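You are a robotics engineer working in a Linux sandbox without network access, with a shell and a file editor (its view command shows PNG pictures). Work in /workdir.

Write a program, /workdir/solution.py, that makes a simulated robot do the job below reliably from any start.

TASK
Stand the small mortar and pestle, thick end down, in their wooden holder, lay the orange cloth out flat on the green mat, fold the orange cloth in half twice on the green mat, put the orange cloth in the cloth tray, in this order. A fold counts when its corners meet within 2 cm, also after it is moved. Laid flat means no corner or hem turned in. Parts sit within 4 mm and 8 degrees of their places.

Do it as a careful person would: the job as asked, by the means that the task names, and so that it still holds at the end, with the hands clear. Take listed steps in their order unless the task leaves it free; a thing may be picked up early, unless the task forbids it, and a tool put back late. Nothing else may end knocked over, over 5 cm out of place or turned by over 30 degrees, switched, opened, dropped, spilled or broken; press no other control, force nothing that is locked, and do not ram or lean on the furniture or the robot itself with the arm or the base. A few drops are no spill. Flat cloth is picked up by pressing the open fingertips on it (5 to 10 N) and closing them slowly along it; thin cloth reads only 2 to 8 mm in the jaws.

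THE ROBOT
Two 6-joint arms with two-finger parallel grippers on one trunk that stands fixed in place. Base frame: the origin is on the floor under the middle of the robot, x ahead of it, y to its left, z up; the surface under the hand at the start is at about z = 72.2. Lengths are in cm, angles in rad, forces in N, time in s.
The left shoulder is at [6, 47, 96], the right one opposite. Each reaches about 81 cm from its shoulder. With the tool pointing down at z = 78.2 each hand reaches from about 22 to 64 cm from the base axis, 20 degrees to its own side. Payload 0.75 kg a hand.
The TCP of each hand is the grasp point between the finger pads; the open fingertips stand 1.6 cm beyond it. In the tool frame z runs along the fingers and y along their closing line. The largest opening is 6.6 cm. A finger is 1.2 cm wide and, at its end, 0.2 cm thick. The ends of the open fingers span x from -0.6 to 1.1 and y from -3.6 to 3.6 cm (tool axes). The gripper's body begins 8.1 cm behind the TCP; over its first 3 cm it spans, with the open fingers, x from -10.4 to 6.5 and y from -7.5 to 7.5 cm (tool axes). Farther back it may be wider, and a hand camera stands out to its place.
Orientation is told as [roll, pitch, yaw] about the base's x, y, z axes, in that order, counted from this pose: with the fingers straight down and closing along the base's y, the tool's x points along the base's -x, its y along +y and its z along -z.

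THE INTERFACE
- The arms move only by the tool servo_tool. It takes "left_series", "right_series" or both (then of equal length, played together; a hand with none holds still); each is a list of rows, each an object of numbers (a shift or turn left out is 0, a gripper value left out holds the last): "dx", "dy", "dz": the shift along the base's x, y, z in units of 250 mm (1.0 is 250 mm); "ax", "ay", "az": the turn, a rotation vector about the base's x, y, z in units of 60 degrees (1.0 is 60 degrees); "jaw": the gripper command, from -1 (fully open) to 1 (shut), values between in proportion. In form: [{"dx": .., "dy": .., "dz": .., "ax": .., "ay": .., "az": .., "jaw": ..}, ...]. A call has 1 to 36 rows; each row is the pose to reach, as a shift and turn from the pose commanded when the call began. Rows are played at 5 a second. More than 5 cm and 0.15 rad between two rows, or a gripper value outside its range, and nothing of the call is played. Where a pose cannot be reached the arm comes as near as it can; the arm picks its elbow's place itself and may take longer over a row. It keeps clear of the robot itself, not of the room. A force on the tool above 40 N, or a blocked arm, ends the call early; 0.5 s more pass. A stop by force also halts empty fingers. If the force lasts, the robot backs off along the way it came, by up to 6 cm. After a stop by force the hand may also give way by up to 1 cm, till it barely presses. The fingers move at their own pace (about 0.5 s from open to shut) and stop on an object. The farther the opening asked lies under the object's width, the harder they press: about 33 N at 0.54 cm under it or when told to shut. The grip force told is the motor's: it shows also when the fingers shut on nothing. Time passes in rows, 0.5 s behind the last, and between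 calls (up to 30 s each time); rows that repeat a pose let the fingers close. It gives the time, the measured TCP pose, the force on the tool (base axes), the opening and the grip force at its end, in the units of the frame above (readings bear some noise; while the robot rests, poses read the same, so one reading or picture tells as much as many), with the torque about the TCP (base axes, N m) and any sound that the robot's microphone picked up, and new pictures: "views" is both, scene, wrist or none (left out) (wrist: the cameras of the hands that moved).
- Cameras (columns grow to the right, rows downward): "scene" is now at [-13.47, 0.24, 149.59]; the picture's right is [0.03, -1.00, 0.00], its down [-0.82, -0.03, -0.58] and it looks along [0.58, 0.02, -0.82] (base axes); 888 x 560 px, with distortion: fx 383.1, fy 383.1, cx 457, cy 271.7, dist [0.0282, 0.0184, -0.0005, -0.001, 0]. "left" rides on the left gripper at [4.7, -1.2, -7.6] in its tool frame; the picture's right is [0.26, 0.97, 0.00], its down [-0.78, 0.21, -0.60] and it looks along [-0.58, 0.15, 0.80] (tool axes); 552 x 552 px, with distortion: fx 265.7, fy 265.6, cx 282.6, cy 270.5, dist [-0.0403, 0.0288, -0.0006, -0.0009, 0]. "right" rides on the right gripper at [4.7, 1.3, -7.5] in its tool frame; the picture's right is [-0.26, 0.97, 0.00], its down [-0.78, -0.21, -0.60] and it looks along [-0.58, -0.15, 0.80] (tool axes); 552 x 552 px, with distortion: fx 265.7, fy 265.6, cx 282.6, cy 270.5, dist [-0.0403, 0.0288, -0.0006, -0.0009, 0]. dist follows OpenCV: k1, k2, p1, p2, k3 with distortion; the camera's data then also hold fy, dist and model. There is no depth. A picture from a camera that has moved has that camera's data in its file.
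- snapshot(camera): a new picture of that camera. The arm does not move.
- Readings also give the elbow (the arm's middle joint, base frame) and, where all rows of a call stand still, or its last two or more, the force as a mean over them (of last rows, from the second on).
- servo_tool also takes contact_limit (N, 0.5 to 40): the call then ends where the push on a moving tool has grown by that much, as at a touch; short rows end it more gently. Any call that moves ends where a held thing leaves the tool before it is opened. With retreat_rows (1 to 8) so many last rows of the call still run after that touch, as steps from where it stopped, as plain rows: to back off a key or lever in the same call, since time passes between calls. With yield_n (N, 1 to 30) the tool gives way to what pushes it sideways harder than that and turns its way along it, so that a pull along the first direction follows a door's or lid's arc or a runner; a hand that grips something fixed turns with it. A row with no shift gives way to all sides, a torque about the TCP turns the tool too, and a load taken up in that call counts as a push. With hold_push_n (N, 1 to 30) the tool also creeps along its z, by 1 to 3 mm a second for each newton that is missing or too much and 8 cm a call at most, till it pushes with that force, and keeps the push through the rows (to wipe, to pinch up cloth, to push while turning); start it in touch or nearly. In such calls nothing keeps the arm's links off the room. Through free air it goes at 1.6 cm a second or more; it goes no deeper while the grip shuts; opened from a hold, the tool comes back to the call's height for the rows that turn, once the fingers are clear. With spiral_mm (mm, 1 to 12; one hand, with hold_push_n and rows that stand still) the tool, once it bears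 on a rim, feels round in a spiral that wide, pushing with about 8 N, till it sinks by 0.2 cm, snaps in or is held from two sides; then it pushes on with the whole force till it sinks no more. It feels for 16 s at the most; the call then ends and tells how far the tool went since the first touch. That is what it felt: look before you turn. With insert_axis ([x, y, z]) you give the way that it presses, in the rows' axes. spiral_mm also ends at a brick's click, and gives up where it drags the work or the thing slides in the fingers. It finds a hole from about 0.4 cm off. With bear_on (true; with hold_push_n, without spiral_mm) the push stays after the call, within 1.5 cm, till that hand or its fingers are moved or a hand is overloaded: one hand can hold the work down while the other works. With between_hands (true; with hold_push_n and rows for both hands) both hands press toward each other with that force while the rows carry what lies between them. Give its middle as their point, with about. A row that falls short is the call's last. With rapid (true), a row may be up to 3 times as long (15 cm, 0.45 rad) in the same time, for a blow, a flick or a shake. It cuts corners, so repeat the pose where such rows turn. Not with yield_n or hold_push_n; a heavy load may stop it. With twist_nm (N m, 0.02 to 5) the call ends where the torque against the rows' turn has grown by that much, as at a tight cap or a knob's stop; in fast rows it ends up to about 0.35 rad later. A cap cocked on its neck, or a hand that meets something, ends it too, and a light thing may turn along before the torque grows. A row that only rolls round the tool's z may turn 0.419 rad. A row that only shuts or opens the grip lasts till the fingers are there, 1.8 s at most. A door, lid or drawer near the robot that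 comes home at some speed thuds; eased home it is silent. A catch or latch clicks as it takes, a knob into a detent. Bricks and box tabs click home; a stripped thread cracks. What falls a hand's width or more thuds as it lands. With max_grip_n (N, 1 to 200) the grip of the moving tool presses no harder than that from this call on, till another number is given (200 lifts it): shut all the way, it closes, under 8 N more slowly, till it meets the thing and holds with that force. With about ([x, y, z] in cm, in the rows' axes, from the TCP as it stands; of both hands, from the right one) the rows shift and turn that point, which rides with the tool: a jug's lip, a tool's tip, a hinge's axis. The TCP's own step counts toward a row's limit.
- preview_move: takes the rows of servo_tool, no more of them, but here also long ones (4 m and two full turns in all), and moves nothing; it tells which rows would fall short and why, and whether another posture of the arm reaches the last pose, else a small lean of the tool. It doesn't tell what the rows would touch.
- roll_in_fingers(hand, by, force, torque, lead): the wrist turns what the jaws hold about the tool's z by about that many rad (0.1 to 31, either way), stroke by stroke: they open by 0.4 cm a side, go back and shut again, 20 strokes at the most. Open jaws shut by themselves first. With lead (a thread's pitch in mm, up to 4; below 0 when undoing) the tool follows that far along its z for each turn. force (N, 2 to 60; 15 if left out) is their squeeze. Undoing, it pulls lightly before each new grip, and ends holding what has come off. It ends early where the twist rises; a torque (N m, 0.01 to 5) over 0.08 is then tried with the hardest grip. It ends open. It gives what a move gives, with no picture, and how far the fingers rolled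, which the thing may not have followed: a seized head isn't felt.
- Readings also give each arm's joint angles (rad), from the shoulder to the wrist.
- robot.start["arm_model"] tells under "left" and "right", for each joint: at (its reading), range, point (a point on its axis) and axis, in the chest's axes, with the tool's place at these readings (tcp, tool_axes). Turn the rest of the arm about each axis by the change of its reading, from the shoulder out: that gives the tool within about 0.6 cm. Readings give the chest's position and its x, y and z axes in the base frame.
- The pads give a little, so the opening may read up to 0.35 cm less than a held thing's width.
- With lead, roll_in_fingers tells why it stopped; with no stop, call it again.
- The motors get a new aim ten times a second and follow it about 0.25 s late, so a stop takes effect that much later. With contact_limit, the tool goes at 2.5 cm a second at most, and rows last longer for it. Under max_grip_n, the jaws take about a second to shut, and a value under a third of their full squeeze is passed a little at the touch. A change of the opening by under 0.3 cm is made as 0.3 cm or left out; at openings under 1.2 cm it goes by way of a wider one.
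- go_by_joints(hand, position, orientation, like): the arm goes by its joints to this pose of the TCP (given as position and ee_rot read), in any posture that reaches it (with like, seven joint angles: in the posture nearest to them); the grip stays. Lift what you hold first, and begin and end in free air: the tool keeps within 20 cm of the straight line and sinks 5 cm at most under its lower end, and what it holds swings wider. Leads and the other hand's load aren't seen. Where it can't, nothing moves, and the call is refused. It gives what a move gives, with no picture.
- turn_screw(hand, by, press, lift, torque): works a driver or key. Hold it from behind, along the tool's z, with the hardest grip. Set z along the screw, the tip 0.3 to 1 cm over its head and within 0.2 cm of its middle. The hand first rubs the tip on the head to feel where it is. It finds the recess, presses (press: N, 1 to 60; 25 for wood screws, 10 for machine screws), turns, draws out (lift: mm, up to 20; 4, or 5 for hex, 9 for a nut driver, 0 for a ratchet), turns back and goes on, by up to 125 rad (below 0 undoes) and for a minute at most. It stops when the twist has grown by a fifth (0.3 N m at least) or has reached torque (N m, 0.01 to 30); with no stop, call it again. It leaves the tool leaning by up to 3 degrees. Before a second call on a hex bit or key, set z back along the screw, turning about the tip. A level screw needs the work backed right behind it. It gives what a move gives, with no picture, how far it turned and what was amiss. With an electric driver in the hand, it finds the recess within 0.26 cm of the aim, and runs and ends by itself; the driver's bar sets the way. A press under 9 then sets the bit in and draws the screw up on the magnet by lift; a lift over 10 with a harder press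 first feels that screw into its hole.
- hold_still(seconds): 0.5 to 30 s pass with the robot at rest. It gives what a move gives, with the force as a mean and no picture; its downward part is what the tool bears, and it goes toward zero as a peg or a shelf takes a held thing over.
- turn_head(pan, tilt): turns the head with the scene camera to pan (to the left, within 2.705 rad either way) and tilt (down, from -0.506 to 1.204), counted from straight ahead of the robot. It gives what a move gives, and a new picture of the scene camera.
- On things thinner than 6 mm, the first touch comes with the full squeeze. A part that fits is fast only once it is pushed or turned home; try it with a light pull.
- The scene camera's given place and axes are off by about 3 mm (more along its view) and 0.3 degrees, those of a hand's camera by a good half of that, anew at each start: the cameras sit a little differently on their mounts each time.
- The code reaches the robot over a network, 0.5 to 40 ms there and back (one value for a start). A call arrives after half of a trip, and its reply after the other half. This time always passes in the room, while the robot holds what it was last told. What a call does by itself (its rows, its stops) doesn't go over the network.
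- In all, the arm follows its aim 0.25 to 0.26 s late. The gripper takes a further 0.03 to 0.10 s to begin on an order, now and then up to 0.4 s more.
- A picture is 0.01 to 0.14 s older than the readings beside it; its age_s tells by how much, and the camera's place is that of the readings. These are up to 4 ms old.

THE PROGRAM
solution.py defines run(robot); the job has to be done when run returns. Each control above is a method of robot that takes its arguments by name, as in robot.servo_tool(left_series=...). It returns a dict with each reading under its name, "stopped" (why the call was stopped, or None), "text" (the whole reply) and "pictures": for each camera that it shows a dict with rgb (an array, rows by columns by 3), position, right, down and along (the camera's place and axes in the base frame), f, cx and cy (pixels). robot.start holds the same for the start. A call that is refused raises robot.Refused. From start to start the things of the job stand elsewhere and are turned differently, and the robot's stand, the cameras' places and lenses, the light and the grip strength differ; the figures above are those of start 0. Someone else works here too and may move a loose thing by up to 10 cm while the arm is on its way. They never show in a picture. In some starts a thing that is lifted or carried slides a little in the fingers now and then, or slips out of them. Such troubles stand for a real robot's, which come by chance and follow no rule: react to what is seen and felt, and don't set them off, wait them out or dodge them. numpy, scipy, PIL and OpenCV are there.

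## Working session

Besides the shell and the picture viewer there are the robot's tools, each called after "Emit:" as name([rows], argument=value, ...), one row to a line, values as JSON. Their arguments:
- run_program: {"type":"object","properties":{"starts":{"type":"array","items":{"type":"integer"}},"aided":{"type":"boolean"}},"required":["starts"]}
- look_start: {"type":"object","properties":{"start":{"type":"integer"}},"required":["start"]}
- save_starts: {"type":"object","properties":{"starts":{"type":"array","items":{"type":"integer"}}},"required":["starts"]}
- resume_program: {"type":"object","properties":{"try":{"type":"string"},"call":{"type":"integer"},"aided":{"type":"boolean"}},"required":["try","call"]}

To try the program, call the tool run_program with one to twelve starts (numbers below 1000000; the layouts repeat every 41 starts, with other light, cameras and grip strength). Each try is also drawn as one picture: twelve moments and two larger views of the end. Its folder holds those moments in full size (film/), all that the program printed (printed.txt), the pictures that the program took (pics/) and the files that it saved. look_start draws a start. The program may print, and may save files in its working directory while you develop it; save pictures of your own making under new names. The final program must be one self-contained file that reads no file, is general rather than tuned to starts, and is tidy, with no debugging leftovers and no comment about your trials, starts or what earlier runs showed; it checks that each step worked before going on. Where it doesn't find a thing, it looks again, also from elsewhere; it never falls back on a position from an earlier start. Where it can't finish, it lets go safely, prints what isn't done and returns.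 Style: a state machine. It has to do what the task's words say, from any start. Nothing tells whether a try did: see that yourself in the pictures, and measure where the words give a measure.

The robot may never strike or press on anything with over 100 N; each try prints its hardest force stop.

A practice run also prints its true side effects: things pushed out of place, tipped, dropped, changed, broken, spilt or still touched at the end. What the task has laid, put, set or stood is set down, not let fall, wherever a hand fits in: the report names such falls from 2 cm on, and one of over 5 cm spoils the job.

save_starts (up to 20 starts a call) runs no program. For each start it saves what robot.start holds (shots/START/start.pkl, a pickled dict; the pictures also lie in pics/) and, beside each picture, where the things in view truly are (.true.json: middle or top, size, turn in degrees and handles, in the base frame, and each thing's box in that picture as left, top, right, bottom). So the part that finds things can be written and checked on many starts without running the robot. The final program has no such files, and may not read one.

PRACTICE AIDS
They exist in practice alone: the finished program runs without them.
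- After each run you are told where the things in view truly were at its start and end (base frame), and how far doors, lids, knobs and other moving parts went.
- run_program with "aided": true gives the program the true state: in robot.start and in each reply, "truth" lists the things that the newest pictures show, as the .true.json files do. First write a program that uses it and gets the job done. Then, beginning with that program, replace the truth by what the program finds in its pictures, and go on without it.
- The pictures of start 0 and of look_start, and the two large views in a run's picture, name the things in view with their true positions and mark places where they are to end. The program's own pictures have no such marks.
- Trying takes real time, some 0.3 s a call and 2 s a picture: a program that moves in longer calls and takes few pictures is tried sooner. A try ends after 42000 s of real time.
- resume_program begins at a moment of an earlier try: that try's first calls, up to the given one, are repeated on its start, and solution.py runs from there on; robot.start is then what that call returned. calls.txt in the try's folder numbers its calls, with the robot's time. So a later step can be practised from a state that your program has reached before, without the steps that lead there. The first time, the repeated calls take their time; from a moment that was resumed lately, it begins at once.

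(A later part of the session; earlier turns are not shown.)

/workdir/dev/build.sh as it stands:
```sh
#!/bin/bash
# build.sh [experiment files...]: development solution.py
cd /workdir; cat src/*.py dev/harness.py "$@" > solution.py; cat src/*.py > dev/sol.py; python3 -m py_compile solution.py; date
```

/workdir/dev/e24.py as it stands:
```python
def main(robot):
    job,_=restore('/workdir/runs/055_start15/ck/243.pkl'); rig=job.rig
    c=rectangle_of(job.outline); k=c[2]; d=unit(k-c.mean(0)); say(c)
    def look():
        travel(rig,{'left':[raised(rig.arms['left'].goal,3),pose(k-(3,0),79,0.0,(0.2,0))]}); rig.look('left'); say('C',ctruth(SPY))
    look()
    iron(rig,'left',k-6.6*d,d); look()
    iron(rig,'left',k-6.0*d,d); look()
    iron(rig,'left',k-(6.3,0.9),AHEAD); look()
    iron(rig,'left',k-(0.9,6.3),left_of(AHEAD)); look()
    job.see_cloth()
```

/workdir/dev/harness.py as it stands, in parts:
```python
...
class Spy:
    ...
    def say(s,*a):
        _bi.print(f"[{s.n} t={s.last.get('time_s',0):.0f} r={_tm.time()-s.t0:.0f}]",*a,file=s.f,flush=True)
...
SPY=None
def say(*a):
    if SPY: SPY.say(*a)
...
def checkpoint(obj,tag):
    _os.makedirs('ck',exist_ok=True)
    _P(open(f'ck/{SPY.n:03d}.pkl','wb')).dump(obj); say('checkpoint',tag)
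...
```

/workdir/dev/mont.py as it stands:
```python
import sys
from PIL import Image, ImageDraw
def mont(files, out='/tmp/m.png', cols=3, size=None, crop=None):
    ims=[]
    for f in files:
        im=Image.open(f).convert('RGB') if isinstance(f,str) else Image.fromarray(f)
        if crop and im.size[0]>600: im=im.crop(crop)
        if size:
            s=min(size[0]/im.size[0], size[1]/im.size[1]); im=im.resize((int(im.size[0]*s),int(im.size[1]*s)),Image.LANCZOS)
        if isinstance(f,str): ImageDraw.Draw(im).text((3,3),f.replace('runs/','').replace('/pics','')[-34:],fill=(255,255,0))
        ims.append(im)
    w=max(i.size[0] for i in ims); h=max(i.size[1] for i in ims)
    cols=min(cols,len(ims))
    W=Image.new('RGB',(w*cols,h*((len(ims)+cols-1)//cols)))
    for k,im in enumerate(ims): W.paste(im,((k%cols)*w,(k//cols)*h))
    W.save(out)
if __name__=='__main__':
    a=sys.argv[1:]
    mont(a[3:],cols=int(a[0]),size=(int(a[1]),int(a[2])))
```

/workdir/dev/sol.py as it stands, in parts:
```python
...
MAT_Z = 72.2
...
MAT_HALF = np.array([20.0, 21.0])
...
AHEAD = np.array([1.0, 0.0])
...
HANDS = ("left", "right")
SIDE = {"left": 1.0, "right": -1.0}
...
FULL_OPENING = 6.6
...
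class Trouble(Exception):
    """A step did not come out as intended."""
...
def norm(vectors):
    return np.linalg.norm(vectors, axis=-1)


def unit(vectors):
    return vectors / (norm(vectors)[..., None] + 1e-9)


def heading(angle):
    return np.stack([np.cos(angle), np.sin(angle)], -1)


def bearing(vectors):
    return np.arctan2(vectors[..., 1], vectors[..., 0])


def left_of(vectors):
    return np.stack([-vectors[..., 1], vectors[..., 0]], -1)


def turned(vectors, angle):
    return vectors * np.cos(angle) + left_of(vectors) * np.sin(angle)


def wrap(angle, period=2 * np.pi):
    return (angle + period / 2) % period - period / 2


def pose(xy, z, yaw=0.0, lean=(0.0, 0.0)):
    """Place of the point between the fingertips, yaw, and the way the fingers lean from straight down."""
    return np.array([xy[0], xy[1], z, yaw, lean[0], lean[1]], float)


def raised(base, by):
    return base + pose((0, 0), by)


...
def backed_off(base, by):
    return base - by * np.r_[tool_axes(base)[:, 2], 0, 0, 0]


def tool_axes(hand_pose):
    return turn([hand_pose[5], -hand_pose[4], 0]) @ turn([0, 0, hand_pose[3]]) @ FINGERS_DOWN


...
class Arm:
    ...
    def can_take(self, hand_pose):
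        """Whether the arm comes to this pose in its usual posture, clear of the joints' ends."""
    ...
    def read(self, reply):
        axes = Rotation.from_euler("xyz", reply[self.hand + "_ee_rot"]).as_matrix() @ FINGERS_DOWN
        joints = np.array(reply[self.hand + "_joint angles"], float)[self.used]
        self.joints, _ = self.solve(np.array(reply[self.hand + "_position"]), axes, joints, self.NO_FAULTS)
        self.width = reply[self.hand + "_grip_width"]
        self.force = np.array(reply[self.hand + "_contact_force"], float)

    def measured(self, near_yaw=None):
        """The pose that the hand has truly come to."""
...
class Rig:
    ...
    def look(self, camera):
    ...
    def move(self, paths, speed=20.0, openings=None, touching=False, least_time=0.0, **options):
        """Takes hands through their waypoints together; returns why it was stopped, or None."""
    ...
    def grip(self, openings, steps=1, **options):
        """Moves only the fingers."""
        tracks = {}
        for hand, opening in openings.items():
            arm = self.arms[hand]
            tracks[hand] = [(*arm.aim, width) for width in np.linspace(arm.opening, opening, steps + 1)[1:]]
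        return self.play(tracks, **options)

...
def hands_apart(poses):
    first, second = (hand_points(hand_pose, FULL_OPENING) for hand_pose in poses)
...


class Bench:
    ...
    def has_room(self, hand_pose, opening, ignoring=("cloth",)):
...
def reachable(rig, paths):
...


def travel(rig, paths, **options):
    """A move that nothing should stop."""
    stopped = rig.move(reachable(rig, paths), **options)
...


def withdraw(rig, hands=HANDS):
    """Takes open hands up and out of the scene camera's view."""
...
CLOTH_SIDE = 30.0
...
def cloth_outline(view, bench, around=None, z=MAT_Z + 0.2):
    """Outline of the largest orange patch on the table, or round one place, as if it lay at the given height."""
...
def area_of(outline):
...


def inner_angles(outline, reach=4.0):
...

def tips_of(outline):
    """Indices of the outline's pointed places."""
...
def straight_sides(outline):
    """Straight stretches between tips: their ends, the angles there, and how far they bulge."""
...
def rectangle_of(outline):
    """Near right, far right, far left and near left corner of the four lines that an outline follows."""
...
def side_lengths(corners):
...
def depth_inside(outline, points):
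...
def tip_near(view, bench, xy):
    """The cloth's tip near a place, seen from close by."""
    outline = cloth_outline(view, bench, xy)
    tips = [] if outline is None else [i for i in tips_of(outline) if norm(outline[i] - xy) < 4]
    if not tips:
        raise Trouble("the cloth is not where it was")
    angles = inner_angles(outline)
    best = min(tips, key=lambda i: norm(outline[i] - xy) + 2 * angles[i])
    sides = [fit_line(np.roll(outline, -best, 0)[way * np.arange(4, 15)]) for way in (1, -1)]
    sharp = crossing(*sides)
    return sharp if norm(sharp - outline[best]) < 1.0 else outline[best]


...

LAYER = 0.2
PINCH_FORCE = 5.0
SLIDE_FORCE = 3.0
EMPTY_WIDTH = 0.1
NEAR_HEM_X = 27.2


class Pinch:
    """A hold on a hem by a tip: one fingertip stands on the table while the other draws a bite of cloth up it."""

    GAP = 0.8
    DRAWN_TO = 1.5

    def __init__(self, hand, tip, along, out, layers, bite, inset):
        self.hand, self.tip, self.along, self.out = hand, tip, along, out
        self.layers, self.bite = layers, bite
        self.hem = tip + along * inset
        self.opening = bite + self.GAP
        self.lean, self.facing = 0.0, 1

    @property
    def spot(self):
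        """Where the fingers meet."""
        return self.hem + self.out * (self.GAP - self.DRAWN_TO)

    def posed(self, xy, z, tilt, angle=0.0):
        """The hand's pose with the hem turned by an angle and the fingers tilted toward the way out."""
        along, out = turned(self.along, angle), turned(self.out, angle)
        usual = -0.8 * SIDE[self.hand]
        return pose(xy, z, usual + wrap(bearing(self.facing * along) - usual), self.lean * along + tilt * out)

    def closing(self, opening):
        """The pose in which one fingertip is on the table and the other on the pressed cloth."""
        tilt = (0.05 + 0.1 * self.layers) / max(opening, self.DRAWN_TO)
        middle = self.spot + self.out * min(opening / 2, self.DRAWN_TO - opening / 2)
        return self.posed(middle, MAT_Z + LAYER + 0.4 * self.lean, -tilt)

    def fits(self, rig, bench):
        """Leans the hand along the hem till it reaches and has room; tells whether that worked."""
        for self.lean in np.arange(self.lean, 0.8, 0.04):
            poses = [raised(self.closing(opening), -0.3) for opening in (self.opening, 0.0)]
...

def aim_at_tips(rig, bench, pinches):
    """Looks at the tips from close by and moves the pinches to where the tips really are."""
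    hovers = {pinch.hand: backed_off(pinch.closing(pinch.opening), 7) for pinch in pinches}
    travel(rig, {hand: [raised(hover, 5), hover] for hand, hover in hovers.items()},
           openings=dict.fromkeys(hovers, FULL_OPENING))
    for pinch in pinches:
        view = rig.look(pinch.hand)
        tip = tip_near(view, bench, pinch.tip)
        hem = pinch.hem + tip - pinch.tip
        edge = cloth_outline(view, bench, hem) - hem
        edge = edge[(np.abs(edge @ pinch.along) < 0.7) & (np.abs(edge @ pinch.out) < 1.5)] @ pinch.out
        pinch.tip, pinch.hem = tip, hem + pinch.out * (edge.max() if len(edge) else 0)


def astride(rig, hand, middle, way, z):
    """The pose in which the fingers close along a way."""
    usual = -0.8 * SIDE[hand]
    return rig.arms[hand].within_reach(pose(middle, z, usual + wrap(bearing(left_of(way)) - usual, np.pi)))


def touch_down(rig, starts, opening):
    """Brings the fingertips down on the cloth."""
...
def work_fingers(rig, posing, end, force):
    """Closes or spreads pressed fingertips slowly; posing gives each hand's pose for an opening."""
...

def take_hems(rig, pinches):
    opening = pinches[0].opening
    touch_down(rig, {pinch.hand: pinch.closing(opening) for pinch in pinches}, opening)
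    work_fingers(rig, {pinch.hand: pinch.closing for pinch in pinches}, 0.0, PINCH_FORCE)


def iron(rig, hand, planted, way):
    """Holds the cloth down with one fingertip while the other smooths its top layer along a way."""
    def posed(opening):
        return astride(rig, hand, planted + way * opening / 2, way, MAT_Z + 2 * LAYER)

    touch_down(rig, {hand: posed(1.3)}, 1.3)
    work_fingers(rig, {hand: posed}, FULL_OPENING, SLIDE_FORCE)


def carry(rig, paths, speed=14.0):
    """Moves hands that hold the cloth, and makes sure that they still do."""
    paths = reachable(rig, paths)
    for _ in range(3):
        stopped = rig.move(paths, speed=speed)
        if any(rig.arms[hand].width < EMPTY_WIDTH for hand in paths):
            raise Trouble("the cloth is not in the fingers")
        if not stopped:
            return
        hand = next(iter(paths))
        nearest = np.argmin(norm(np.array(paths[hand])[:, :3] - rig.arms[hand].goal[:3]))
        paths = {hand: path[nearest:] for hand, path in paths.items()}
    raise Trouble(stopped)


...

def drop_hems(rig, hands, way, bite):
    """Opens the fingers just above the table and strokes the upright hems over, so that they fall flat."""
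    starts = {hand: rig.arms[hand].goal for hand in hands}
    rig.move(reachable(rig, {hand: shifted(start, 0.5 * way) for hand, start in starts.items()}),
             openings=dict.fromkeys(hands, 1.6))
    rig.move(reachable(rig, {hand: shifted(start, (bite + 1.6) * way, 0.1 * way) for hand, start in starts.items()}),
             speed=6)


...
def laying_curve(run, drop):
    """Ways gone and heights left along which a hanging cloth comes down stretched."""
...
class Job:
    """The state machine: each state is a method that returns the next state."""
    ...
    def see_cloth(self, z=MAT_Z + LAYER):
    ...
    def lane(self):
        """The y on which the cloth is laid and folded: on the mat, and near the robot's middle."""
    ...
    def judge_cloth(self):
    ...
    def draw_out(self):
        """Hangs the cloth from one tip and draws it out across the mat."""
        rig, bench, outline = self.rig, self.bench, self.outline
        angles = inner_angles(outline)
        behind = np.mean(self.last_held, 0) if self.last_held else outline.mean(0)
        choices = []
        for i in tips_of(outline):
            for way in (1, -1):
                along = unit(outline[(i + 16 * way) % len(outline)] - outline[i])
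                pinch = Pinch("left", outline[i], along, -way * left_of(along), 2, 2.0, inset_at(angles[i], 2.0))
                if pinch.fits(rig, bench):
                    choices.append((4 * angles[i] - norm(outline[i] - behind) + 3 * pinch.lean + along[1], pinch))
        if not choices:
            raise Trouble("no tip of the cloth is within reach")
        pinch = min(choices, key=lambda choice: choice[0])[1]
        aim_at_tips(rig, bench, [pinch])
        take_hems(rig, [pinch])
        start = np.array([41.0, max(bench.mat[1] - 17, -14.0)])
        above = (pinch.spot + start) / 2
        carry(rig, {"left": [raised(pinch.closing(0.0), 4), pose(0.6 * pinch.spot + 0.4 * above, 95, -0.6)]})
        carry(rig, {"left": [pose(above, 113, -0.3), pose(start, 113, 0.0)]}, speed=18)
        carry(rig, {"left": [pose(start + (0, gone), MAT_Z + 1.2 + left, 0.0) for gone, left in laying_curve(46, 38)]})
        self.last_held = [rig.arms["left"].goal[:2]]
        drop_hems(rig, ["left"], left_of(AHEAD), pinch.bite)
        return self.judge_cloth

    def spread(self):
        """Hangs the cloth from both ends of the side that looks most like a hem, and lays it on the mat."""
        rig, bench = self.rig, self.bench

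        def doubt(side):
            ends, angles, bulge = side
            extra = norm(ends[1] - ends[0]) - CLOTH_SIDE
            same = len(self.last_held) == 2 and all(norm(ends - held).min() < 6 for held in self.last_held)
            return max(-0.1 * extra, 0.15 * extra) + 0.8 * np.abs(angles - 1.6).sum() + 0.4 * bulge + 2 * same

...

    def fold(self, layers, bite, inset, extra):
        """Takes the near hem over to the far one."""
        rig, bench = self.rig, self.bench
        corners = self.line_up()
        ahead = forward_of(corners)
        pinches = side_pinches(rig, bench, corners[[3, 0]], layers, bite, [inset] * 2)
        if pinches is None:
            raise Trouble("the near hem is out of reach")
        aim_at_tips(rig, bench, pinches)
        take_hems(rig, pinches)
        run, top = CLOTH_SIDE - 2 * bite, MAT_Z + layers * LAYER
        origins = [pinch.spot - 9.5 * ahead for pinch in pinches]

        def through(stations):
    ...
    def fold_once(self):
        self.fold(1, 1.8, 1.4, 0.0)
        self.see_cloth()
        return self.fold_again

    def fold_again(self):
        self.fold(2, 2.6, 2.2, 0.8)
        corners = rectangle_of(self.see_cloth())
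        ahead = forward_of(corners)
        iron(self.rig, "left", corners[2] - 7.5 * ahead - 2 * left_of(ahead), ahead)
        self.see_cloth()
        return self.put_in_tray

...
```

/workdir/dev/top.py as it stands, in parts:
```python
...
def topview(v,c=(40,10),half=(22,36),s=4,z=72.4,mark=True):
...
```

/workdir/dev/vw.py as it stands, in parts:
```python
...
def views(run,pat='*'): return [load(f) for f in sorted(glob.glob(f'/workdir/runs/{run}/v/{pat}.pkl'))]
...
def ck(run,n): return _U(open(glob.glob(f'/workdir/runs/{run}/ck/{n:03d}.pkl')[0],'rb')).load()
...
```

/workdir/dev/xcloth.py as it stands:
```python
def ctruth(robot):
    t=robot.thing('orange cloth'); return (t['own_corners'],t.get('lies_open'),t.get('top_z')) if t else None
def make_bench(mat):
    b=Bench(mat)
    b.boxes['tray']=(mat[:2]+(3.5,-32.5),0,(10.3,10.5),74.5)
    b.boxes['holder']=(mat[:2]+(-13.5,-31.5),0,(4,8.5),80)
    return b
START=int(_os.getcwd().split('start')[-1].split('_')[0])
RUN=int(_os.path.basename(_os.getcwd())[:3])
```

```bash
cd /workdir; dev/lg '057*' "\] C |STOP|Error|Trouble|line" 300; python3 dev/vw.py 6 300 '057*:*'
```

```text
== 057_start15
[2 t=383 r=3] C [[61.2, -13.0, 72.3], [30.0, -13.6, 72.7], [27.9, 16.3, 72.3], [58.7, 17.4, 73.7]], 0.98, 73.7
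[7 t=394 r=19] C [[61.2, -13.0, 72.3], [30.0, -13.6, 72.7], [28.1, 16.6, 72.3], [59.1, 17.8, 73.1]], 0.98, 73.5
[12 t=404 r=33] C [[61.2, -13.0, 72.3], [30.0, -13.6, 72.7], [28.1, 16.6, 72.3], [59.0, 17.9, 73.3]], 0.98, 73.5
[17 t=418 r=51] C [[61.2, -13.0, 72.3], [30.0, -13.6, 72.7], [28.1, 16.6, 72.3], [59.0, 17.9, 73.3]], 0.98, 73.5
[22 t=426 r=68] C [[64.3, -8.2, 72.1], [33.3, -13.7, 72.6], [27.5, 16.9, 72.3], [58.4, 22.5, 73.3]], 1.0, 73.3
```

View /tmp/m.png

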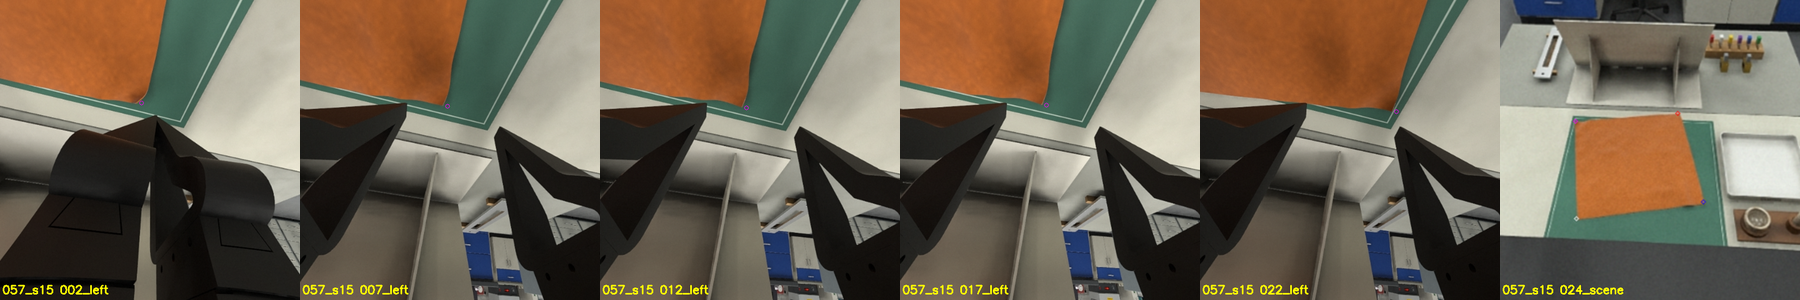

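```bash
cd /workdir
python3 - <<'E'
import re
p='src/60_handle.py'; s=open(p).read()
a=s.index('LAYER = 0.2'); b=s.index('def astride')
s=s[:a]+'''LAYER = 0.2
BITE = 2.6
PINCH_FORCE = 5.0
SLIDE_FORCE = 3.0
EMPTY_WIDTH = 0.06
NEAR_HEM_X = 26.0


class Pinch:
    """A hold on a hem by a tip: one fingertip presses the cloth, and its hem climbs the other as they close."""

    GAP = 0.7
    DRAWN_TO = 2.0

    def __init__(self, hand, tip, along, out, layers, inset):
        self.hand, self.tip, self.along, self.out = hand, tip, along, out
        self.layers, self.bite = layers, BITE
        self.hem = tip + along * inset
        self.lean, self.facing = 0.0, 1

    @property
    def opening(self):
        return self.bite + self.GAP

    @property
    def spot(self):
        """Where the fingers meet."""
        return self.hem + self.out * (self.GAP - self.DRAWN_TO)

    def posed(self, xy, z, tilt, angle=0.0):
        """The hand's pose with the hem turned by an angle and the fingers tilted toward the way out."""
        usual = -0.8 * SIDE[self.hand]
        yaw = usual + wrap(bearing(self.facing * self.along) - usual)
        return pose(xy, z, yaw + angle, turned(self.lean * self.along + tilt * self.out, angle))

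    def closing(self, opening):
        """The pose in which one fingertip is on the table and the other on the pressed cloth."""
        tilt = (0.15 * self.layers - 0.05) / max(opening, 1.5)
        middle = self.spot + self.out * min(opening / 2, self.DRAWN_TO - opening / 2)
        return self.posed(middle, MAT_Z + LAYER + 0.4 * self.lean, -tilt)

    def fits(self, rig, bench):
        """Leans the hand along the hem till it reaches and has room; tells whether that worked."""
        for self.lean in np.arange(self.lean, 0.7, 0.04):
            poses = [raised(self.closing(opening), -0.3) for opening in (self.opening, self.DRAWN_TO, 0.0)]
            if all(bench.has_room(each, self.opening) and rig.arms[self.hand].can_take(each) for each in poses):
                return True
        return False

    def aim(self, view, bench):
        """Moves the pinch to where a close picture shows its tip and hem."""
        tip = tip_near(view, bench, self.tip)
        if tip is not None:
            self.tip, self.hem = tip, self.hem + tip - self.tip
        outline = cloth_outline(view, bench, self.hem)
        edge = np.empty((0, 2)) if outline is None else outline - self.hem
        edge = edge[(np.abs(edge @ self.along) < 0.7) & (np.abs(edge @ self.out) < 3)] @ self.out
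        if not len(edge):
            raise Trouble("the cloth is not where it was")
        self.hem = self.hem + self.out * edge.max()


def inset_at(angle):
    """How far from a tip of this angle the inner fingertip is still on the cloth."""
    return 1.2 + BITE / np.tan(np.clip(angle, 0.8, np.pi / 2))


def side_pinches(rig, bench, ends, layers, insets):
    """Pinches at both ends of a side that runs counter-clockwise round the cloth, left hand's first, or None."""
    way = unit(ends[1] - ends[0])
    for lean, *facings in product((0.05, 0.2, 0.28, 0.36, 0.45), (1, -1), (1, -1)):
        for hands in [HANDS] * int(way[1] < 0.2) + [HANDS[::-1]] * int(way[1] > -0.2):
            pair = sorted((Pinch(hand, tip, along, -left_of(way), layers, inset)
                           for hand, tip, along, inset in zip(hands, ends, (way, -way), insets)),
                          key=lambda pinch: pinch.hand)
            for pinch, facing in zip(pair, facings):
                pinch.facing, pinch.lean = facing, lean
            if hands_apart([pinch.closing(0.0) for pinch in pair]) and all(
                    abs(pinch.closing(0.0)[3] + squaring(pair)) < 2 and pinch.fits(rig, bench) for pinch in pair):
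                return pair
    return None


def squaring(pair):
    """The turn that brings two pinches abreast of each other."""
    return -bearing(left_of(pair[0].along))


'''+s[b:]
a=s.index('def take_hems'); b=s.index('def iron')
s=s[:a]+'''def take_hems(rig, bench, pinches):
    """Pinches hems and lifts them a little; a hand that comes up empty tries again with a larger bite."""
    for _ in range(4):
        hovers = {pinch.hand: backed_off(pinch.closing(pinch.opening), 7) for pinch in pinches}
        travel(rig, {hand: [raised(hover, np.clip(rig.arms[hand].goal[2] - hover[2], 0, 5)), hover]
                     for hand, hover in hovers.items()}, openings=dict.fromkeys(hovers, FULL_OPENING))
        for pinch in pinches:
            pinch.aim(rig.look(pinch.hand), bench)
        touch_down(rig, {pinch.hand: pinch.closing(pinch.opening) for pinch in pinches}, pinches[0].opening)
        work_fingers(rig, {pinch.hand: pinch.closing for pinch in pinches}, 0.0, PINCH_FORCE)
        for _ in range(3):
            if not rig.move(reachable(rig, {pinch.hand: raised(pinch.closing(0.0), 2.5) for pinch in pinches}), speed=8):
                break
        pinches = [pinch for pinch in pinches if not holds_cloth(rig, pinch.hand)]
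        if not pinches:
            return
        for pinch in pinches:
            pinch.bite += 0.35
    raise Trouble("the fingers do not get hold of the cloth")


def holds_cloth(rig, hand):
    return rig.arms[hand].opening == 0 and rig.arms[hand].width > EMPTY_WIDTH


'''+s[b:]
s=s.replace("        if any(rig.arms[hand].width < EMPTY_WIDTH for hand in paths):\n            raise Trouble(\"the cloth is not in the fingers\")","        if not all(holds_cloth(rig, hand) for hand in paths):\n            raise Trouble(\"the cloth slipped out of the fingers\")")
open(p,'w').write(s)

p='src/50_cloth.py'; s=open(p).read()
s=s.replace('''seen from close by."""''','''seen from close by, or None."""').replace('''    if not tips:
        raise Trouble("the cloth is not where it was")''','''    if not tips:
        return None''').replace("norm(ends[1] - ends[0]) > 15 and","norm(ends[1] - ends[0]) > 12.5 and")
open(p,'w').write(s)

p='src/10_core.py'; s=open(p).read()
s=s.replace("import cv2\n","from itertools import product\n\nimport cv2\n",1)
open(p,'w').write(s)

p='src/80_job.py'; s=open(p).read()
s=s.replace("        self.last_held = []\n","        self.laid_along = np.zeros(2)\n        self.areas = []\n        self.dice = np.random.default_rng(1)\n")
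a=s.index('    def judge_cloth'); b=s.index('    def line_up')
s=s[:a]+'''    def judge_cloth(self):
        outline = self.see_cloth()
        share = area_of(outline) / CLOTH_SIDE ** 2
        if share > 0.9:
            corners = rectangle_of(outline)
            if side_lengths(corners).min() > CLOTH_SIDE - 1 and depth_inside(outline, corners).min() > -1.2:
                return self.fold_once
        stuck = len(self.areas) > 2 and share < min(0.9, self.areas[-3] + 0.05)
        return self.spread if share > 0.34 and self.laid_along.any() and not stuck else self.draw_out

    def draw_out(self):
        """Takes the cloth by the tip that is most likely one of its corners."""
        rig, bench, outline = self.rig, self.bench, self.outline
        angles, middle = inner_angles(outline), outline.mean(0)
        choices = []
        for i, way, hand in product(tips_of(outline), (1, -1), HANDS):
            along = unit(outline[(i + 16 * way) % len(outline)] - outline[i])
            pinch = Pinch(hand, outline[i], along, -way * left_of(along), 1, inset_at(angles[i]))
            if abs(pinch.closing(0.0)[3] + 0.6 * SIDE[hand]) < 2.4 and pinch.fits(rig, bench):
                trailing = norm(outline[i] - middle - 20 * self.laid_along)
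                choices.append((4 * abs(angles[i] - 1.4) - trailing + 6 * pinch.lean + self.dice.uniform(0, 2), pinch))
        if not choices:
            raise Trouble("no tip of the cloth is within reach")
        take_hems(rig, bench, [min(choices, key=lambda choice: choice[0])[1]])
        return self.lay_from_tip

    def lay_from_tip(self):
        """Hangs the cloth from one hand and draws it out across the mat, so that a corner trails."""
        rig = self.rig
        hand = next(hand for hand in HANDS if holds_cloth(rig, hand))
        side, now = SIDE[hand], rig.arms[hand].goal
        way = heading(1.15 * side)
        yaw = bearing(way) - side * np.pi / 2
        start = np.array([31.0, side * max(side * self.bench.mat[1] - 17, -13.0)])
        above = (now[:2] + start) / 2
        carry(rig, {hand: pose(0.6 * now[:2] + 0.4 * above, max(now[2], 95), yaw)})
        carry(rig, {hand: [pose(above, 113, yaw), pose(start, 113, yaw)]}, speed=18)
        carry(rig, {hand: [pose(start + gone * way, MAT_Z + 1.2 + left, yaw) for gone, left in laying_curve(44, 38)]})
        drop_hems(rig, [hand], way)
        self.laid_along, self.areas = way, []
        return self.judge_cloth

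    def spread(self):
        """Hangs the cloth from both ends of the side that looks most like a hem, and lays it on the mat."""
        rig, bench = self.rig, self.bench
        sides = []
        for ends, angles, bulge in straight_sides(self.outline):
            extra = norm(ends[1] - ends[0]) - CLOTH_SIDE
            leading = max(0.0, -left_of(unit(ends[1] - ends[0])) @ self.laid_along)
            doubt = max(-0.06 * extra, 0.2 * extra) + 0.8 * np.abs(angles - 1.6).sum() + 0.4 * bulge + 2.5 * leading
            sides.append((doubt + self.dice.uniform(0, 0.2), ends, angles))
        plans = (side_pinches(rig, bench, ends, 1, inset_at(angles))
                 for doubt, ends, angles in sorted(sides, key=lambda side: side[0]) if doubt < 3.0)
        pinches = next(filter(None, plans), None)
        if pinches is None:
            return self.draw_out
        self.areas.append(area_of(self.outline) / CLOTH_SIDE ** 2)
        take_hems(rig, bench, pinches)
        angle = squaring(pinches)
        middle = (pinches[0].spot + pinches[1].spot) / 2
        forward = np.sign(turned(pinches[0].out, angle)[0])

        def through(stations):
            return {pinch.hand: [pinch.posed(xy + turned(pinch.spot - middle, share * angle), z, lean * forward, share * angle)
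                                 for xy, z, lean, share in stations] for pinch in pinches}

        centre = np.array([36.0, self.lane()])
        start = np.array([max(21.0, bench.mat[0] - MAT_HALF[0] + 1), self.lane()])
        run = NEAR_HEM_X + CLOTH_SIDE - BITE - start[0] + np.clip(bench.mat[0] - 38, 0, 1)
        carry(rig, through([(middle + share * (centre - middle), 80 + 26 * share ** 0.7, 0, share)
                            for share in (0.1, 0.4, 0.7, 1.0)] + [(start, 104, 0, 1)]))
        carry(rig, through([(start + (gone, 0), MAT_Z + 1.1 + left, 0.3 * gone / run, 1)
                            for gone, left in laying_curve(run, 27)]))
        drop_hems(rig, HANDS, AHEAD)
        self.laid_along = AHEAD
        return self.judge_cloth

'''+s[b:]
s=s.replace("def fold(self, layers, bite, inset, extra):","def fold(self, layers, inset, extra):").replace("side_pinches(rig, bench, corners[[3, 0]], layers, bite, [inset] * 2)","side_pinches(rig, bench, corners[[3, 0]], layers, [inset] * 2)")
s=s.replace("""        aim_at_tips(rig, bench, pinches)
        take_hems(rig, pinches)
        run, top""","""        take_hems(rig, bench, pinches)
        bite = BITE
        run, top""").replace("self.fold(1, 1.8, 1.4, 0.0)","self.fold(1, 1.2, 0.0)").replace("self.fold(2, 2.6, 2.2, 0.8)","self.fold(2, 2.2, 0.8)")
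open(p,'w').write(s)
p='src/60_handle.py'; s=open(p).read()
s=s.replace("def drop_hems(rig, hands, way, bite):","def drop_hems(rig, hands, way):").replace("(bite + 1.6) * way","(BITE + 1.4) * way")
open(p,'w').write(s)
E
cat > dev/xjob.py <<'E'
import functools as _ft
def _short(x):
    if isinstance(x,np.ndarray): return x.round(2).ravel().tolist() if x.size<13 else f'<{len(x)}>'
    if isinstance(x,(list,tuple)): return [_short(y) for y in x] if len(x)<9 else '..'
    if isinstance(x,Piece): return x.name
    if isinstance(x,dict): return {_short(k):_short(y) for k,y in x.items()}
    if isinstance(x,(float,np.floating)): return round(float(x),2)
    if isinstance(x,Pinch): return ('P',x.hand[0],_short(x.spot),_short(x.out),_short(x.lean),x.facing)
    if isinstance(x,(Rig,Bench,View,Job)): return ''
    return getattr(x,'__name__',x)
def _watch(name,after=None):
    f=globals()[name]
    def g(*a,**k):
        r=f(*a,**k); say(' ',name,*[_short(x) for x in a if not isinstance(x,dict)],'->',_short(r),after(a) if after else ''); return r
    globals()[name]=g
_ws=lambda a:[x.width for x in a[0].arms.values()]
def _rel(rig,hand):
    t=ctruth(SPY)
    if not t: return None
    m=rig.arms[hand].measured(); d=np.array(t[0])-m[:3]; i=np.argmin(norm(d))
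    return (int(i),(d[i]@tool_axes(m)).round(1).tolist()) if norm(d[i])<8 else None
_rels=lambda a:[(h[0],a[0].arms[h].width,_rel(a[0],h)) for h in a[1]]
_watch('tip_near'); _watch('slip_out',lambda a:ctruth(SPY)); _watch('left_behind'); _watch('twirl'); _watch('iron'); _watch('slide'); _watch('take_hems'); _watch('carry',_rels)
_watch('work_fingers',lambda a:(_rels(a),[round(p.__self__.bite,2) for p in a[1].values() if hasattr(p,'__self__')]))
_see=Job.see_cloth
def _see2(self,*a,**k):
    o=_see(self,*a,**k); m=''
    try: c=rectangle_of(o); m=_short([side_lengths(c),depth_inside(o,c)])
    except Exception: pass
    say('LOOK',round(area_of(o)),m,ctruth(SPY)); return o
Job.see_cloth=_see2
E
cat > dev/e22.py <<'E'
def drive(robot,job,state,rounds=7,until=('fold_once',)):
    n=0; nc=0
    for k in range(80):
        if state is None: break
        name=state.__name__
        checkpoint((job,name),name)
        nc+=name in('draw_out','spread')
        if nc>rounds or name in until: break
        try: state=state()
        except (Trouble,robot.Refused) as e:
            say('TROUBLE',e); n+=1; job.rig.look('scene')
            if n>5 or name in('fold_again','put_in_tray'): break
            held=[h for h in HANDS if holds_cloth(job.rig,h)][:1]*(not job.unseated and name!='lay_from_tip')
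            free=[h for h in HANDS if h not in held]
            job.rig.grip(dict.fromkeys(free,FULL_OPENING),steps=3)
            if held: withdraw(job.rig,free)
            state=job.survey if job.unseated else job.lay_from_tip if held else job.judge_cloth
def main(robot):
    job=Job(robot); drive(robot,job,job.set_up)
E
cat src/*.py > dev/sol.py
cat > dev/t.py <<'E'
from vw import *
import top,time,re
ims=[]
for run,n in (('055_start6',181),('055_start8',241),('055_start11',175),('055_start11',188),('055_start12',193),('055_start13',226),('055_start14',223),('055_start15',180),('055_start15',199),('055_start16',187),('055_start16',206),('055_start17',182),('055_start18',246),('055_start19',182),('055_start7',218),('055_start7',230),('055_start6',217),('055_start13',239)):
    job,name=ck(run,n); job.dice=np.random.default_rng(1); job.areas=[]; job.laid_along=AHEAD if len(job.last_held)==2 else left_of(AHEAD)
    got=[]
    def th(rig,bench,p): got.extend(p); raise Trouble('x')
    sol.take_hems=th; t=time.time()
    try: job.spread()()
    except Trouble as e: pass
    v=views(run,f'{n:03d}_scene')[0]; im,f=top.topview(v,top.centre(v),(21,25),5)
    for p in got: cv2.arrowedLine(im,f(p.spot),f(p.spot+3*p.out),(255,255,0) if p.hand=='left' else (0,255,255),2)
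    cv2.putText(im,f'{run[9:]} '+' '.join(f'{p.facing}:{p.lean:.2f}' for p in got)+f' {time.time()-t:.1f}s',(2,12),0,0.45,(0,0,0),1); ims.append(im)
mont(ims,cols=6)
E
cd dev; python3 t.py
```

```text
  File "<stdin>", line 213
    '''+s[b:]
    ^
SyntaxError: unterminated triple-quoted string literal (detected at line 223)
Traceback (most recent call last):
  File "/workdir/dev/t.py", line 9, in <module>
    try: job.spread()()
         ~~~~~~~~~~^^
  File "/workdir/dev/sol.py", line 1566, in spread
    slide(rig, bench, self.outline, middle, (hem_x, self.lane() + 3) - turned(ends.mean(0) - middle, angle), angle)
    ~~~~~^^^^^^^^^^^^^^^^^^^^^^^^^^^^^^^^^^^^^^^^^^^^^^^^^^^^^^^^^^^^^^^^^^^^^^^^^^^^^^^^^^^^^^^^^^^^^^^^^^^^^^^^^^
  File "/workdir/dev/sol.py", line 1319, in slide
    touch_down(rig, {hand: path[0] for hand, path in paths.items()}, 0.0)
    ~~~~~~~~~~^^^^^^^^^^^^^^^^^^^^^^^^^^^^^^^^^^^^^^^^^^^^^^^^^^^^^^^^^^^
  File "/workdir/dev/sol.py", line 1209, in touch_down
    travel(rig, {hand: [backed_off(start, 10)] * far + [raised(start, 3.5)] for hand, start in starts.items()},
    ~~~~~~^^^^^^^^^^^^^^^^^^^^^^^^^^^^^^^^^^^^^^^^^^^^^^^^^^^^^^^^^^^^^^^^^^^^^^^^^^^^^^^^^^^^^^^^^^^^^^^^^^^^^
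  File "/workdir/dev/sol.py", line 680, in travel
    stopped = rig.move(reachable(rig, paths), **options)
  File "/workdir/dev/sol.py", line 323, in move
    stopped = self.play(tracks, **options)
  File "/workdir/dev/sol.py", line 346, in play
    reply = self.robot.servo_tool(**options, **{
            ^^^^^^^^^^^^^^^^^^^^^
AttributeError: 'NoneType' object has no attribute 'servo_tool'
```

View /tmp/m.png

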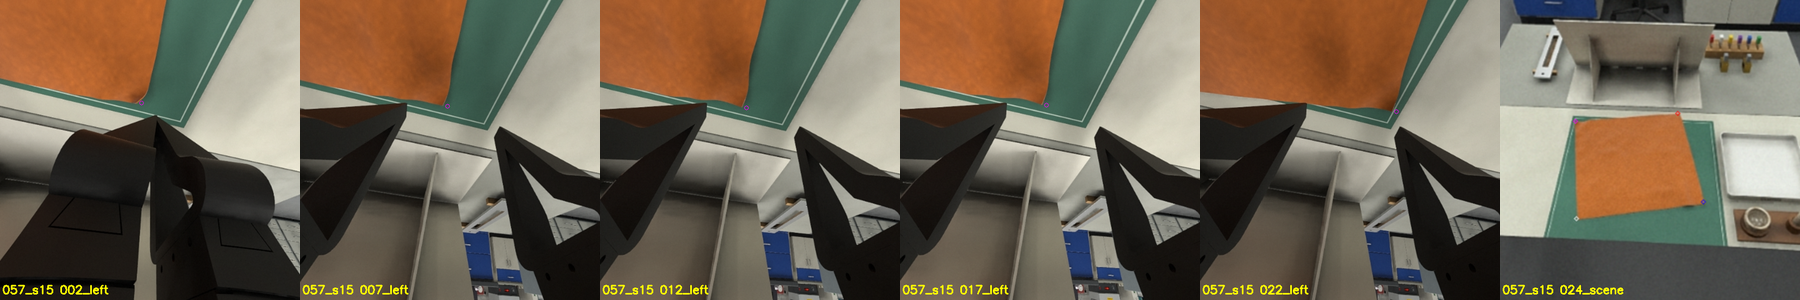

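```bash
cd /tmp/bash_jobs.$UID/; d=$(ls -t | sed -n 2p); ls -la $d; grep -l "def squaring" -r /tmp 2>/dev/null | head
```

```text
total 12
drwx------ 3 agent agent 4096 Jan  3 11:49 .
drwxrwxrwt 5 root  root  4096 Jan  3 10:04 ..
drwx------ 2 agent agent 4096 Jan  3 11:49 9ba3fd49a911
```

```bash
cd /workdir; cat > dev/put.py <<'E'
#!/usr/bin/env python3
# put.py FILE FROM UNTIL < text : replaces from the start of FROM up to the start of UNTIL ('' = end of file)
import sys,glob
p=glob.glob('/workdir/src/'+sys.argv[1]+'*')[0]; s=open(p).read(); new=sys.stdin.read(); open('/tmp/last_put.txt','w').write(new)
a=s.index(sys.argv[2]); b=s.index(sys.argv[3],a) if sys.argv[3] else len(s)
open(p,'w').write(s[:a]+new+s[b:])
E
cat > dev/sub.py <<'E'
#!/usr/bin/env python3
# sub.py FILE old new [old new ..]
import sys,glob
p=glob.glob('/workdir/src/'+sys.argv[1]+'*')[0]; s=open(p).read()
for a,b in zip(sys.argv[2::2],sys.argv[3::2]):
    a,b=a.replace('\\n','\n'),b.replace('\\n','\n')
    if s.count(a)!=1: print('COUNT',s.count(a),a)
    s=s.replace(a,b)
open(p,'w').write(s)
E
chmod +x dev/put.py dev/sub.py
dev/put.py 60 'LAYER = 0.2' 'def astride' <<'E'
LAYER = 0.2
BITE = 2.6
PINCH_FORCE = 5.0
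SLIDE_FORCE = 3.0
EMPTY_WIDTH = 0.06
NEAR_HEM_X = 26.0


class Pinch:
    """A hold on a hem by a tip: one fingertip presses the cloth, and its hem climbs the other as they close."""

    GAP = 0.7
    DRAWN_TO = 2.0

    def __init__(self, hand, tip, along, out, layers, inset):
        self.hand, self.tip, self.along, self.out = hand, tip, along, out
        self.layers, self.bite = layers, BITE
        self.hem = tip + along * inset
        self.lean, self.facing = 0.0, 1

    @property
    def opening(self):
        return self.bite + self.GAP

    @property
    def spot(self):
        """Where the fingers meet."""
        return self.hem + self.out * (self.GAP - self.DRAWN_TO)

    def posed(self, xy, z, tilt, angle=0.0):
        """The hand's pose with the hem turned by an angle and the fingers tilted toward the way out."""
        usual = -0.8 * SIDE[self.hand]
        yaw = usual + wrap(bearing(self.facing * self.along) - usual)
        return pose(xy, z, yaw + angle, turned(self.lean * self.along + tilt * self.out, angle))

    def closing(self, opening):
        """The pose in which one fingertip is on the table and the other on the pressed cloth."""
        tilt = (0.15 * self.layers - 0.05) / max(opening, 1.5)
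        middle = self.spot + self.out * min(opening / 2, self.DRAWN_TO - opening / 2)
        return self.posed(middle, MAT_Z + LAYER + 0.4 * self.lean, -tilt)

    def fits(self, rig, bench):
        """Leans the hand along the hem till it reaches and has room; tells whether that worked."""
        for self.lean in np.arange(self.lean, 0.7, 0.04):
            poses = [raised(self.closing(opening), -0.3) for opening in (self.opening, self.DRAWN_TO, 0.0)]
            if all(bench.has_room(each, self.opening) and rig.arms[self.hand].can_take(each) for each in poses):
                return True
        return False

    def aim(self, view, bench):
        """Moves the pinch to where a close picture shows its tip and hem."""
        tip = tip_near(view, bench, self.tip)
        if tip is not None:
            self.tip, self.hem = tip, self.hem + tip - self.tip
        outline = cloth_outline(view, bench, self.hem)
        edge = np.empty((0, 2)) if outline is None else outline - self.hem
        edge = edge[(np.abs(edge @ self.along) < 0.7) & (np.abs(edge @ self.out) < 3)] @ self.out
        if not len(edge):
            raise Trouble("the cloth is not where it was")
        self.hem = self.hem + self.out * edge.max()


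def inset_at(angle):
    """How far from a tip of this angle the inner fingertip is still on the cloth."""
    return 1.2 + BITE / np.tan(np.clip(angle, 0.8, np.pi / 2))


def squaring(pair):
    """The turn that brings two pinches abreast of each other."""
    return -bearing(left_of(pair[0].along))


def side_pinches(rig, bench, ends, layers, insets):
    """Pinches at both ends of a side that runs counter-clockwise round the cloth, left hand's first, or None."""
    way = unit(ends[1] - ends[0])
    for lean, *facings in product((0.05, 0.2, 0.28, 0.36, 0.45), (1, -1), (1, -1)):
        for hands in [HANDS] * int(way[1] < 0.2) + [HANDS[::-1]] * int(way[1] > -0.2):
            pair = sorted((Pinch(hand, tip, along, -left_of(way), layers, inset)
                           for hand, tip, along, inset in zip(hands, ends, (way, -way), insets)),
                          key=lambda pinch: pinch.hand)
            for pinch, facing in zip(pair, facings):
                pinch.facing, pinch.lean = facing, lean
            if hands_apart([pinch.closing(0.0) for pinch in pair]) and all(
                    abs(pinch.closing(0.0)[3] + squaring(pair)) < 2 and pinch.fits(rig, bench) for pinch in pair):
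                return pair
    return None


E
dev/put.py 60 'def take_hems' 'def iron' <<'E'
def holds_cloth(rig, hand):
    return rig.arms[hand].opening == 0 and rig.arms[hand].width > EMPTY_WIDTH


def take_hems(rig, bench, pinches):
    """Pinches hems and lifts them a little; a hand that comes up empty tries again with a larger bite."""
    for _ in range(4):
        hovers = {pinch.hand: backed_off(pinch.closing(pinch.opening), 7) for pinch in pinches}
        travel(rig, {hand: [raised(hover, np.clip(rig.arms[hand].goal[2] - hover[2], 0, 5)), hover]
                     for hand, hover in hovers.items()}, openings=dict.fromkeys(hovers, FULL_OPENING))
        for pinch in pinches:
            pinch.aim(rig.look(pinch.hand), bench)
        touch_down(rig, {pinch.hand: pinch.closing(pinch.opening) for pinch in pinches}, pinches[0].opening)
        work_fingers(rig, {pinch.hand: pinch.closing for pinch in pinches}, 0.0, PINCH_FORCE)
        for _ in range(3):
            if not rig.move(reachable(rig, {pinch.hand: raised(pinch.closing(0.0), 2.5) for pinch in pinches}), speed=8):
                break
        pinches = [pinch for pinch in pinches if not holds_cloth(rig, pinch.hand)]
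        if not pinches:
            return
        for pinch in pinches:
            pinch.bite += 0.35
    raise Trouble("the fingers do not get hold of the cloth")


E
dev/sub.py 60 'if any(rig.arms[hand].width < EMPTY_WIDTH for hand in paths):' 'if not all(holds_cloth(rig, hand) for hand in paths):' 'the cloth is not in the fingers' 'the cloth slipped out of the fingers' 'hands, way, bite):' 'hands, way):' '(bite + 1.6) * way' '(BITE + 1.4) * way'
dev/sub.py 50 'seen from close by.' 'seen from close by, or None.' 'raise Trouble("the cloth is not where it was")' 'return None' '> 15 and' '> 12.5 and'
dev/sub.py 10 'import cv2\n' 'from itertools import product\n\nimport cv2\n'
dev/put.py 80 '    def judge_cloth' '    def line_up' <<'E'
    def judge_cloth(self):
        outline = self.see_cloth()
        share = area_of(outline) / CLOTH_SIDE ** 2
        if share > 0.9:
            corners = rectangle_of(outline)
            if side_lengths(corners).min() > CLOTH_SIDE - 1 and depth_inside(outline, corners).min() > -1.2:
                return self.fold_once
        stuck = len(self.areas) > 2 and share < min(0.9, self.areas[-3] + 0.05)
        return self.spread if share > 0.34 and self.laid_along.any() and not stuck else self.draw_out

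    def draw_out(self):
        """Takes the cloth by the tip that is most likely one of its corners."""
        rig, bench, outline = self.rig, self.bench, self.outline
        angles, middle = inner_angles(outline), outline.mean(0)
        choices = []
        for i, way, hand in product(tips_of(outline), (1, -1), HANDS):
            along = unit(outline[(i + 16 * way) % len(outline)] - outline[i])
            pinch = Pinch(hand, outline[i], along, -way * left_of(along), 1, inset_at(angles[i]))
            if abs(pinch.closing(0.0)[3] + 0.6 * SIDE[hand]) < 2.4 and pinch.fits(rig, bench):
                trailing = norm(outline[i] - middle - 20 * self.laid_along)
                choices.append((4 * abs(angles[i] - 1.4) - trailing + 6 * pinch.lean + self.dice.uniform(0, 2), pinch))
        if not choices:
            raise Trouble("no tip of the cloth is within reach")
        take_hems(rig, bench, [min(choices, key=lambda choice: choice[0])[1]])
        return self.lay_from_tip

    def lay_from_tip(self):
        """Hangs the cloth from one hand and draws it out across the mat, so that a corner trails."""
        rig = self.rig
        hand = next(hand for hand in HANDS if holds_cloth(rig, hand))
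        side, now = SIDE[hand], rig.arms[hand].goal
        way = heading(1.15 * side)
        yaw = bearing(way) - side * np.pi / 2
        start = np.array([31.0, side * max(side * self.bench.mat[1] - 17, -13.0)])
        above = (now[:2] + start) / 2
        carry(rig, {hand: pose(0.6 * now[:2] + 0.4 * above, max(now[2], 95), yaw)})
        carry(rig, {hand: [pose(above, 113, yaw), pose(start, 113, yaw)]}, speed=18)
        carry(rig, {hand: [pose(start + gone * way, MAT_Z + 1.2 + left, yaw) for gone, left in laying_curve(44, 38)]})
        drop_hems(rig, [hand], way)
        self.laid_along, self.areas = way, []
        return self.judge_cloth

    def spread(self):
        """Hangs the cloth from both ends of the side that looks most like a hem, and lays it on the mat."""
        rig, bench = self.rig, self.bench
        sides = []
        for ends, angles, bulge in straight_sides(self.outline):
            extra = norm(ends[1] - ends[0]) - CLOTH_SIDE
            leading = max(0.0, -left_of(unit(ends[1] - ends[0])) @ self.laid_along)
            doubt = max(-0.06 * extra, 0.2 * extra) + 0.8 * np.abs(angles - 1.6).sum() + 0.4 * bulge + 2.5 * leading
            sides.append((doubt + self.dice.uniform(0, 0.2), ends, angles))
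        plans = (side_pinches(rig, bench, ends, 1, inset_at(angles))
                 for doubt, ends, angles in sorted(sides, key=lambda side: side[0]) if doubt < 3.0)
        pinches = next(filter(None, plans), None)
        if pinches is None:
            return self.draw_out
        self.areas.append(area_of(self.outline) / CLOTH_SIDE ** 2)
        take_hems(rig, bench, pinches)
        angle = squaring(pinches)
        middle = (pinches[0].spot + pinches[1].spot) / 2
        forward = np.sign(turned(pinches[0].out, angle)[0])

        def through(stations):
            return {pinch.hand: [pinch.posed(xy + turned(pinch.spot - middle, share * angle), z, lean * forward, share * angle)
                                 for xy, z, lean, share in stations] for pinch in pinches}

        centre = np.array([36.0, self.lane()])
        start = np.array([max(21.0, bench.mat[0] - MAT_HALF[0] + 1), self.lane()])
        run = NEAR_HEM_X + CLOTH_SIDE - BITE - start[0] + np.clip(bench.mat[0] - 38, 0, 1)
        carry(rig, through([(middle + share * (centre - middle), 80 + 26 * share ** 0.7, 0, share)
                            for share in (0.1, 0.4, 0.7, 1.0)] + [(start, 104, 0, 1)]))
        carry(rig, through([(start + (gone, 0), MAT_Z + 1.1 + left, 0.3 * gone / run, 1)
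                            for gone, left in laying_curve(run, 27)]))
        drop_hems(rig, HANDS, AHEAD)
        self.laid_along = AHEAD
        return self.judge_cloth

E
dev/sub.py 80 '        self.last_held = []\n' '        self.laid_along = np.zeros(2)\n        self.areas = []\n        self.dice = np.random.default_rng(1)\n' 'layers, bite, inset, extra' 'layers, inset, extra' 'layers, bite, [inset]' 'layers, [inset]' '        aim_at_tips(rig, bench, pinches)\n        take_hems(rig, pinches)\n' '        take_hems(rig, bench, pinches)\n        bite = BITE\n' 'fold(1, 1.8, 1.4, 0.0)' 'fold(1, 1.2, 0.0)' 'fold(2, 2.6, 2.2, 0.8)' 'fold(2, 2.2, 0.8)'
cat src/*.py > dev/sol.py; cd dev; rm /tmp/m.png; python3 t.py
```

```text
(no output)
```

View /tmp/m.png

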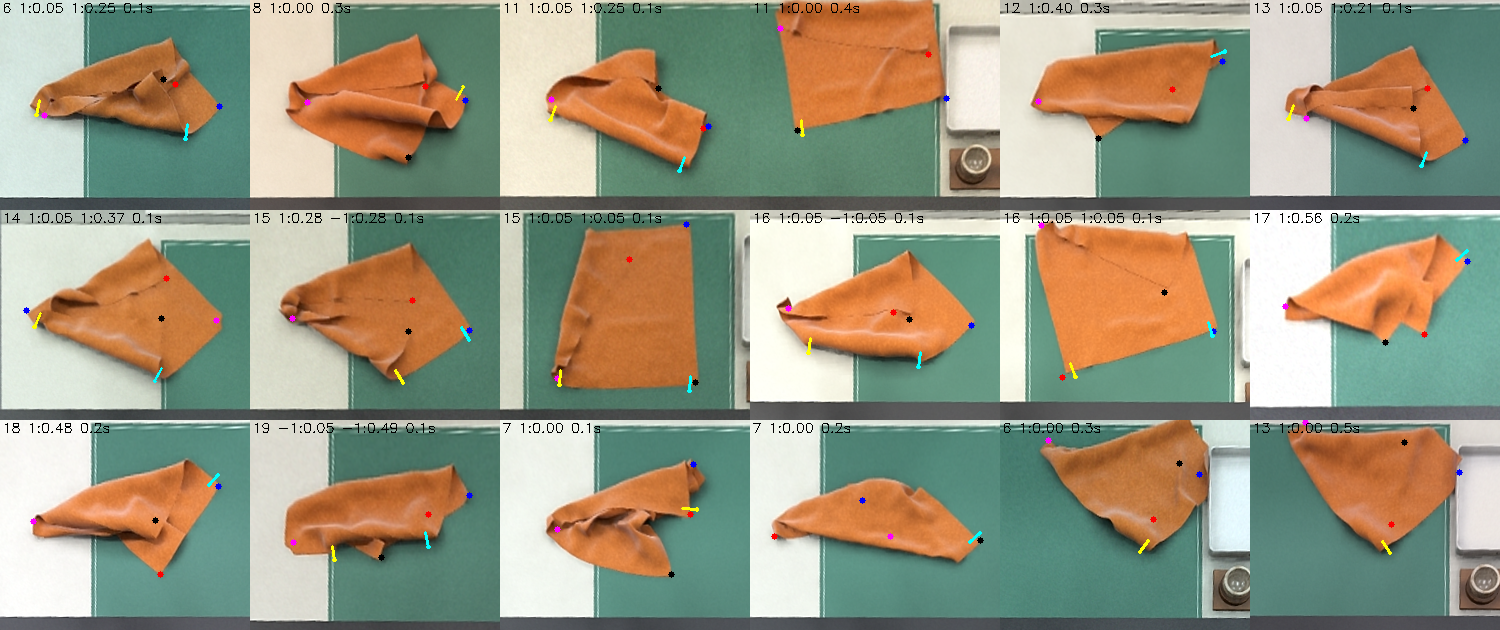

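```bash
cd /workdir; dev/sub.py 80 'inset_at(angles))\n                 for doubt, ends, angles in sorted(sides, key=lambda side: side[0]) if doubt < 3.0)' 'inset_at(angles) + further)\n                 for doubt, ends, angles in sorted(sides, key=lambda side: side[0]) if doubt < 3.0\n                 for further in product((0, 2.3), repeat=2))' '        centre = np.array([36.0, self.lane()])\n' '        lane = np.clip(-12, bench.mat[1] - 15, bench.mat[1] - 11) + norm(pinches[1].spot - middle)\n        centre = np.array([36.0, lane])\n' 'MAT_HALF[0] + 1), self.lane()])' 'MAT_HALF[0] + 1), lane])'
dev/build.sh dev/xcloth.py dev/xjob.py dev/xpiece.py dev/e22.py
```

```text
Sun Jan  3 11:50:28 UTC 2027
```

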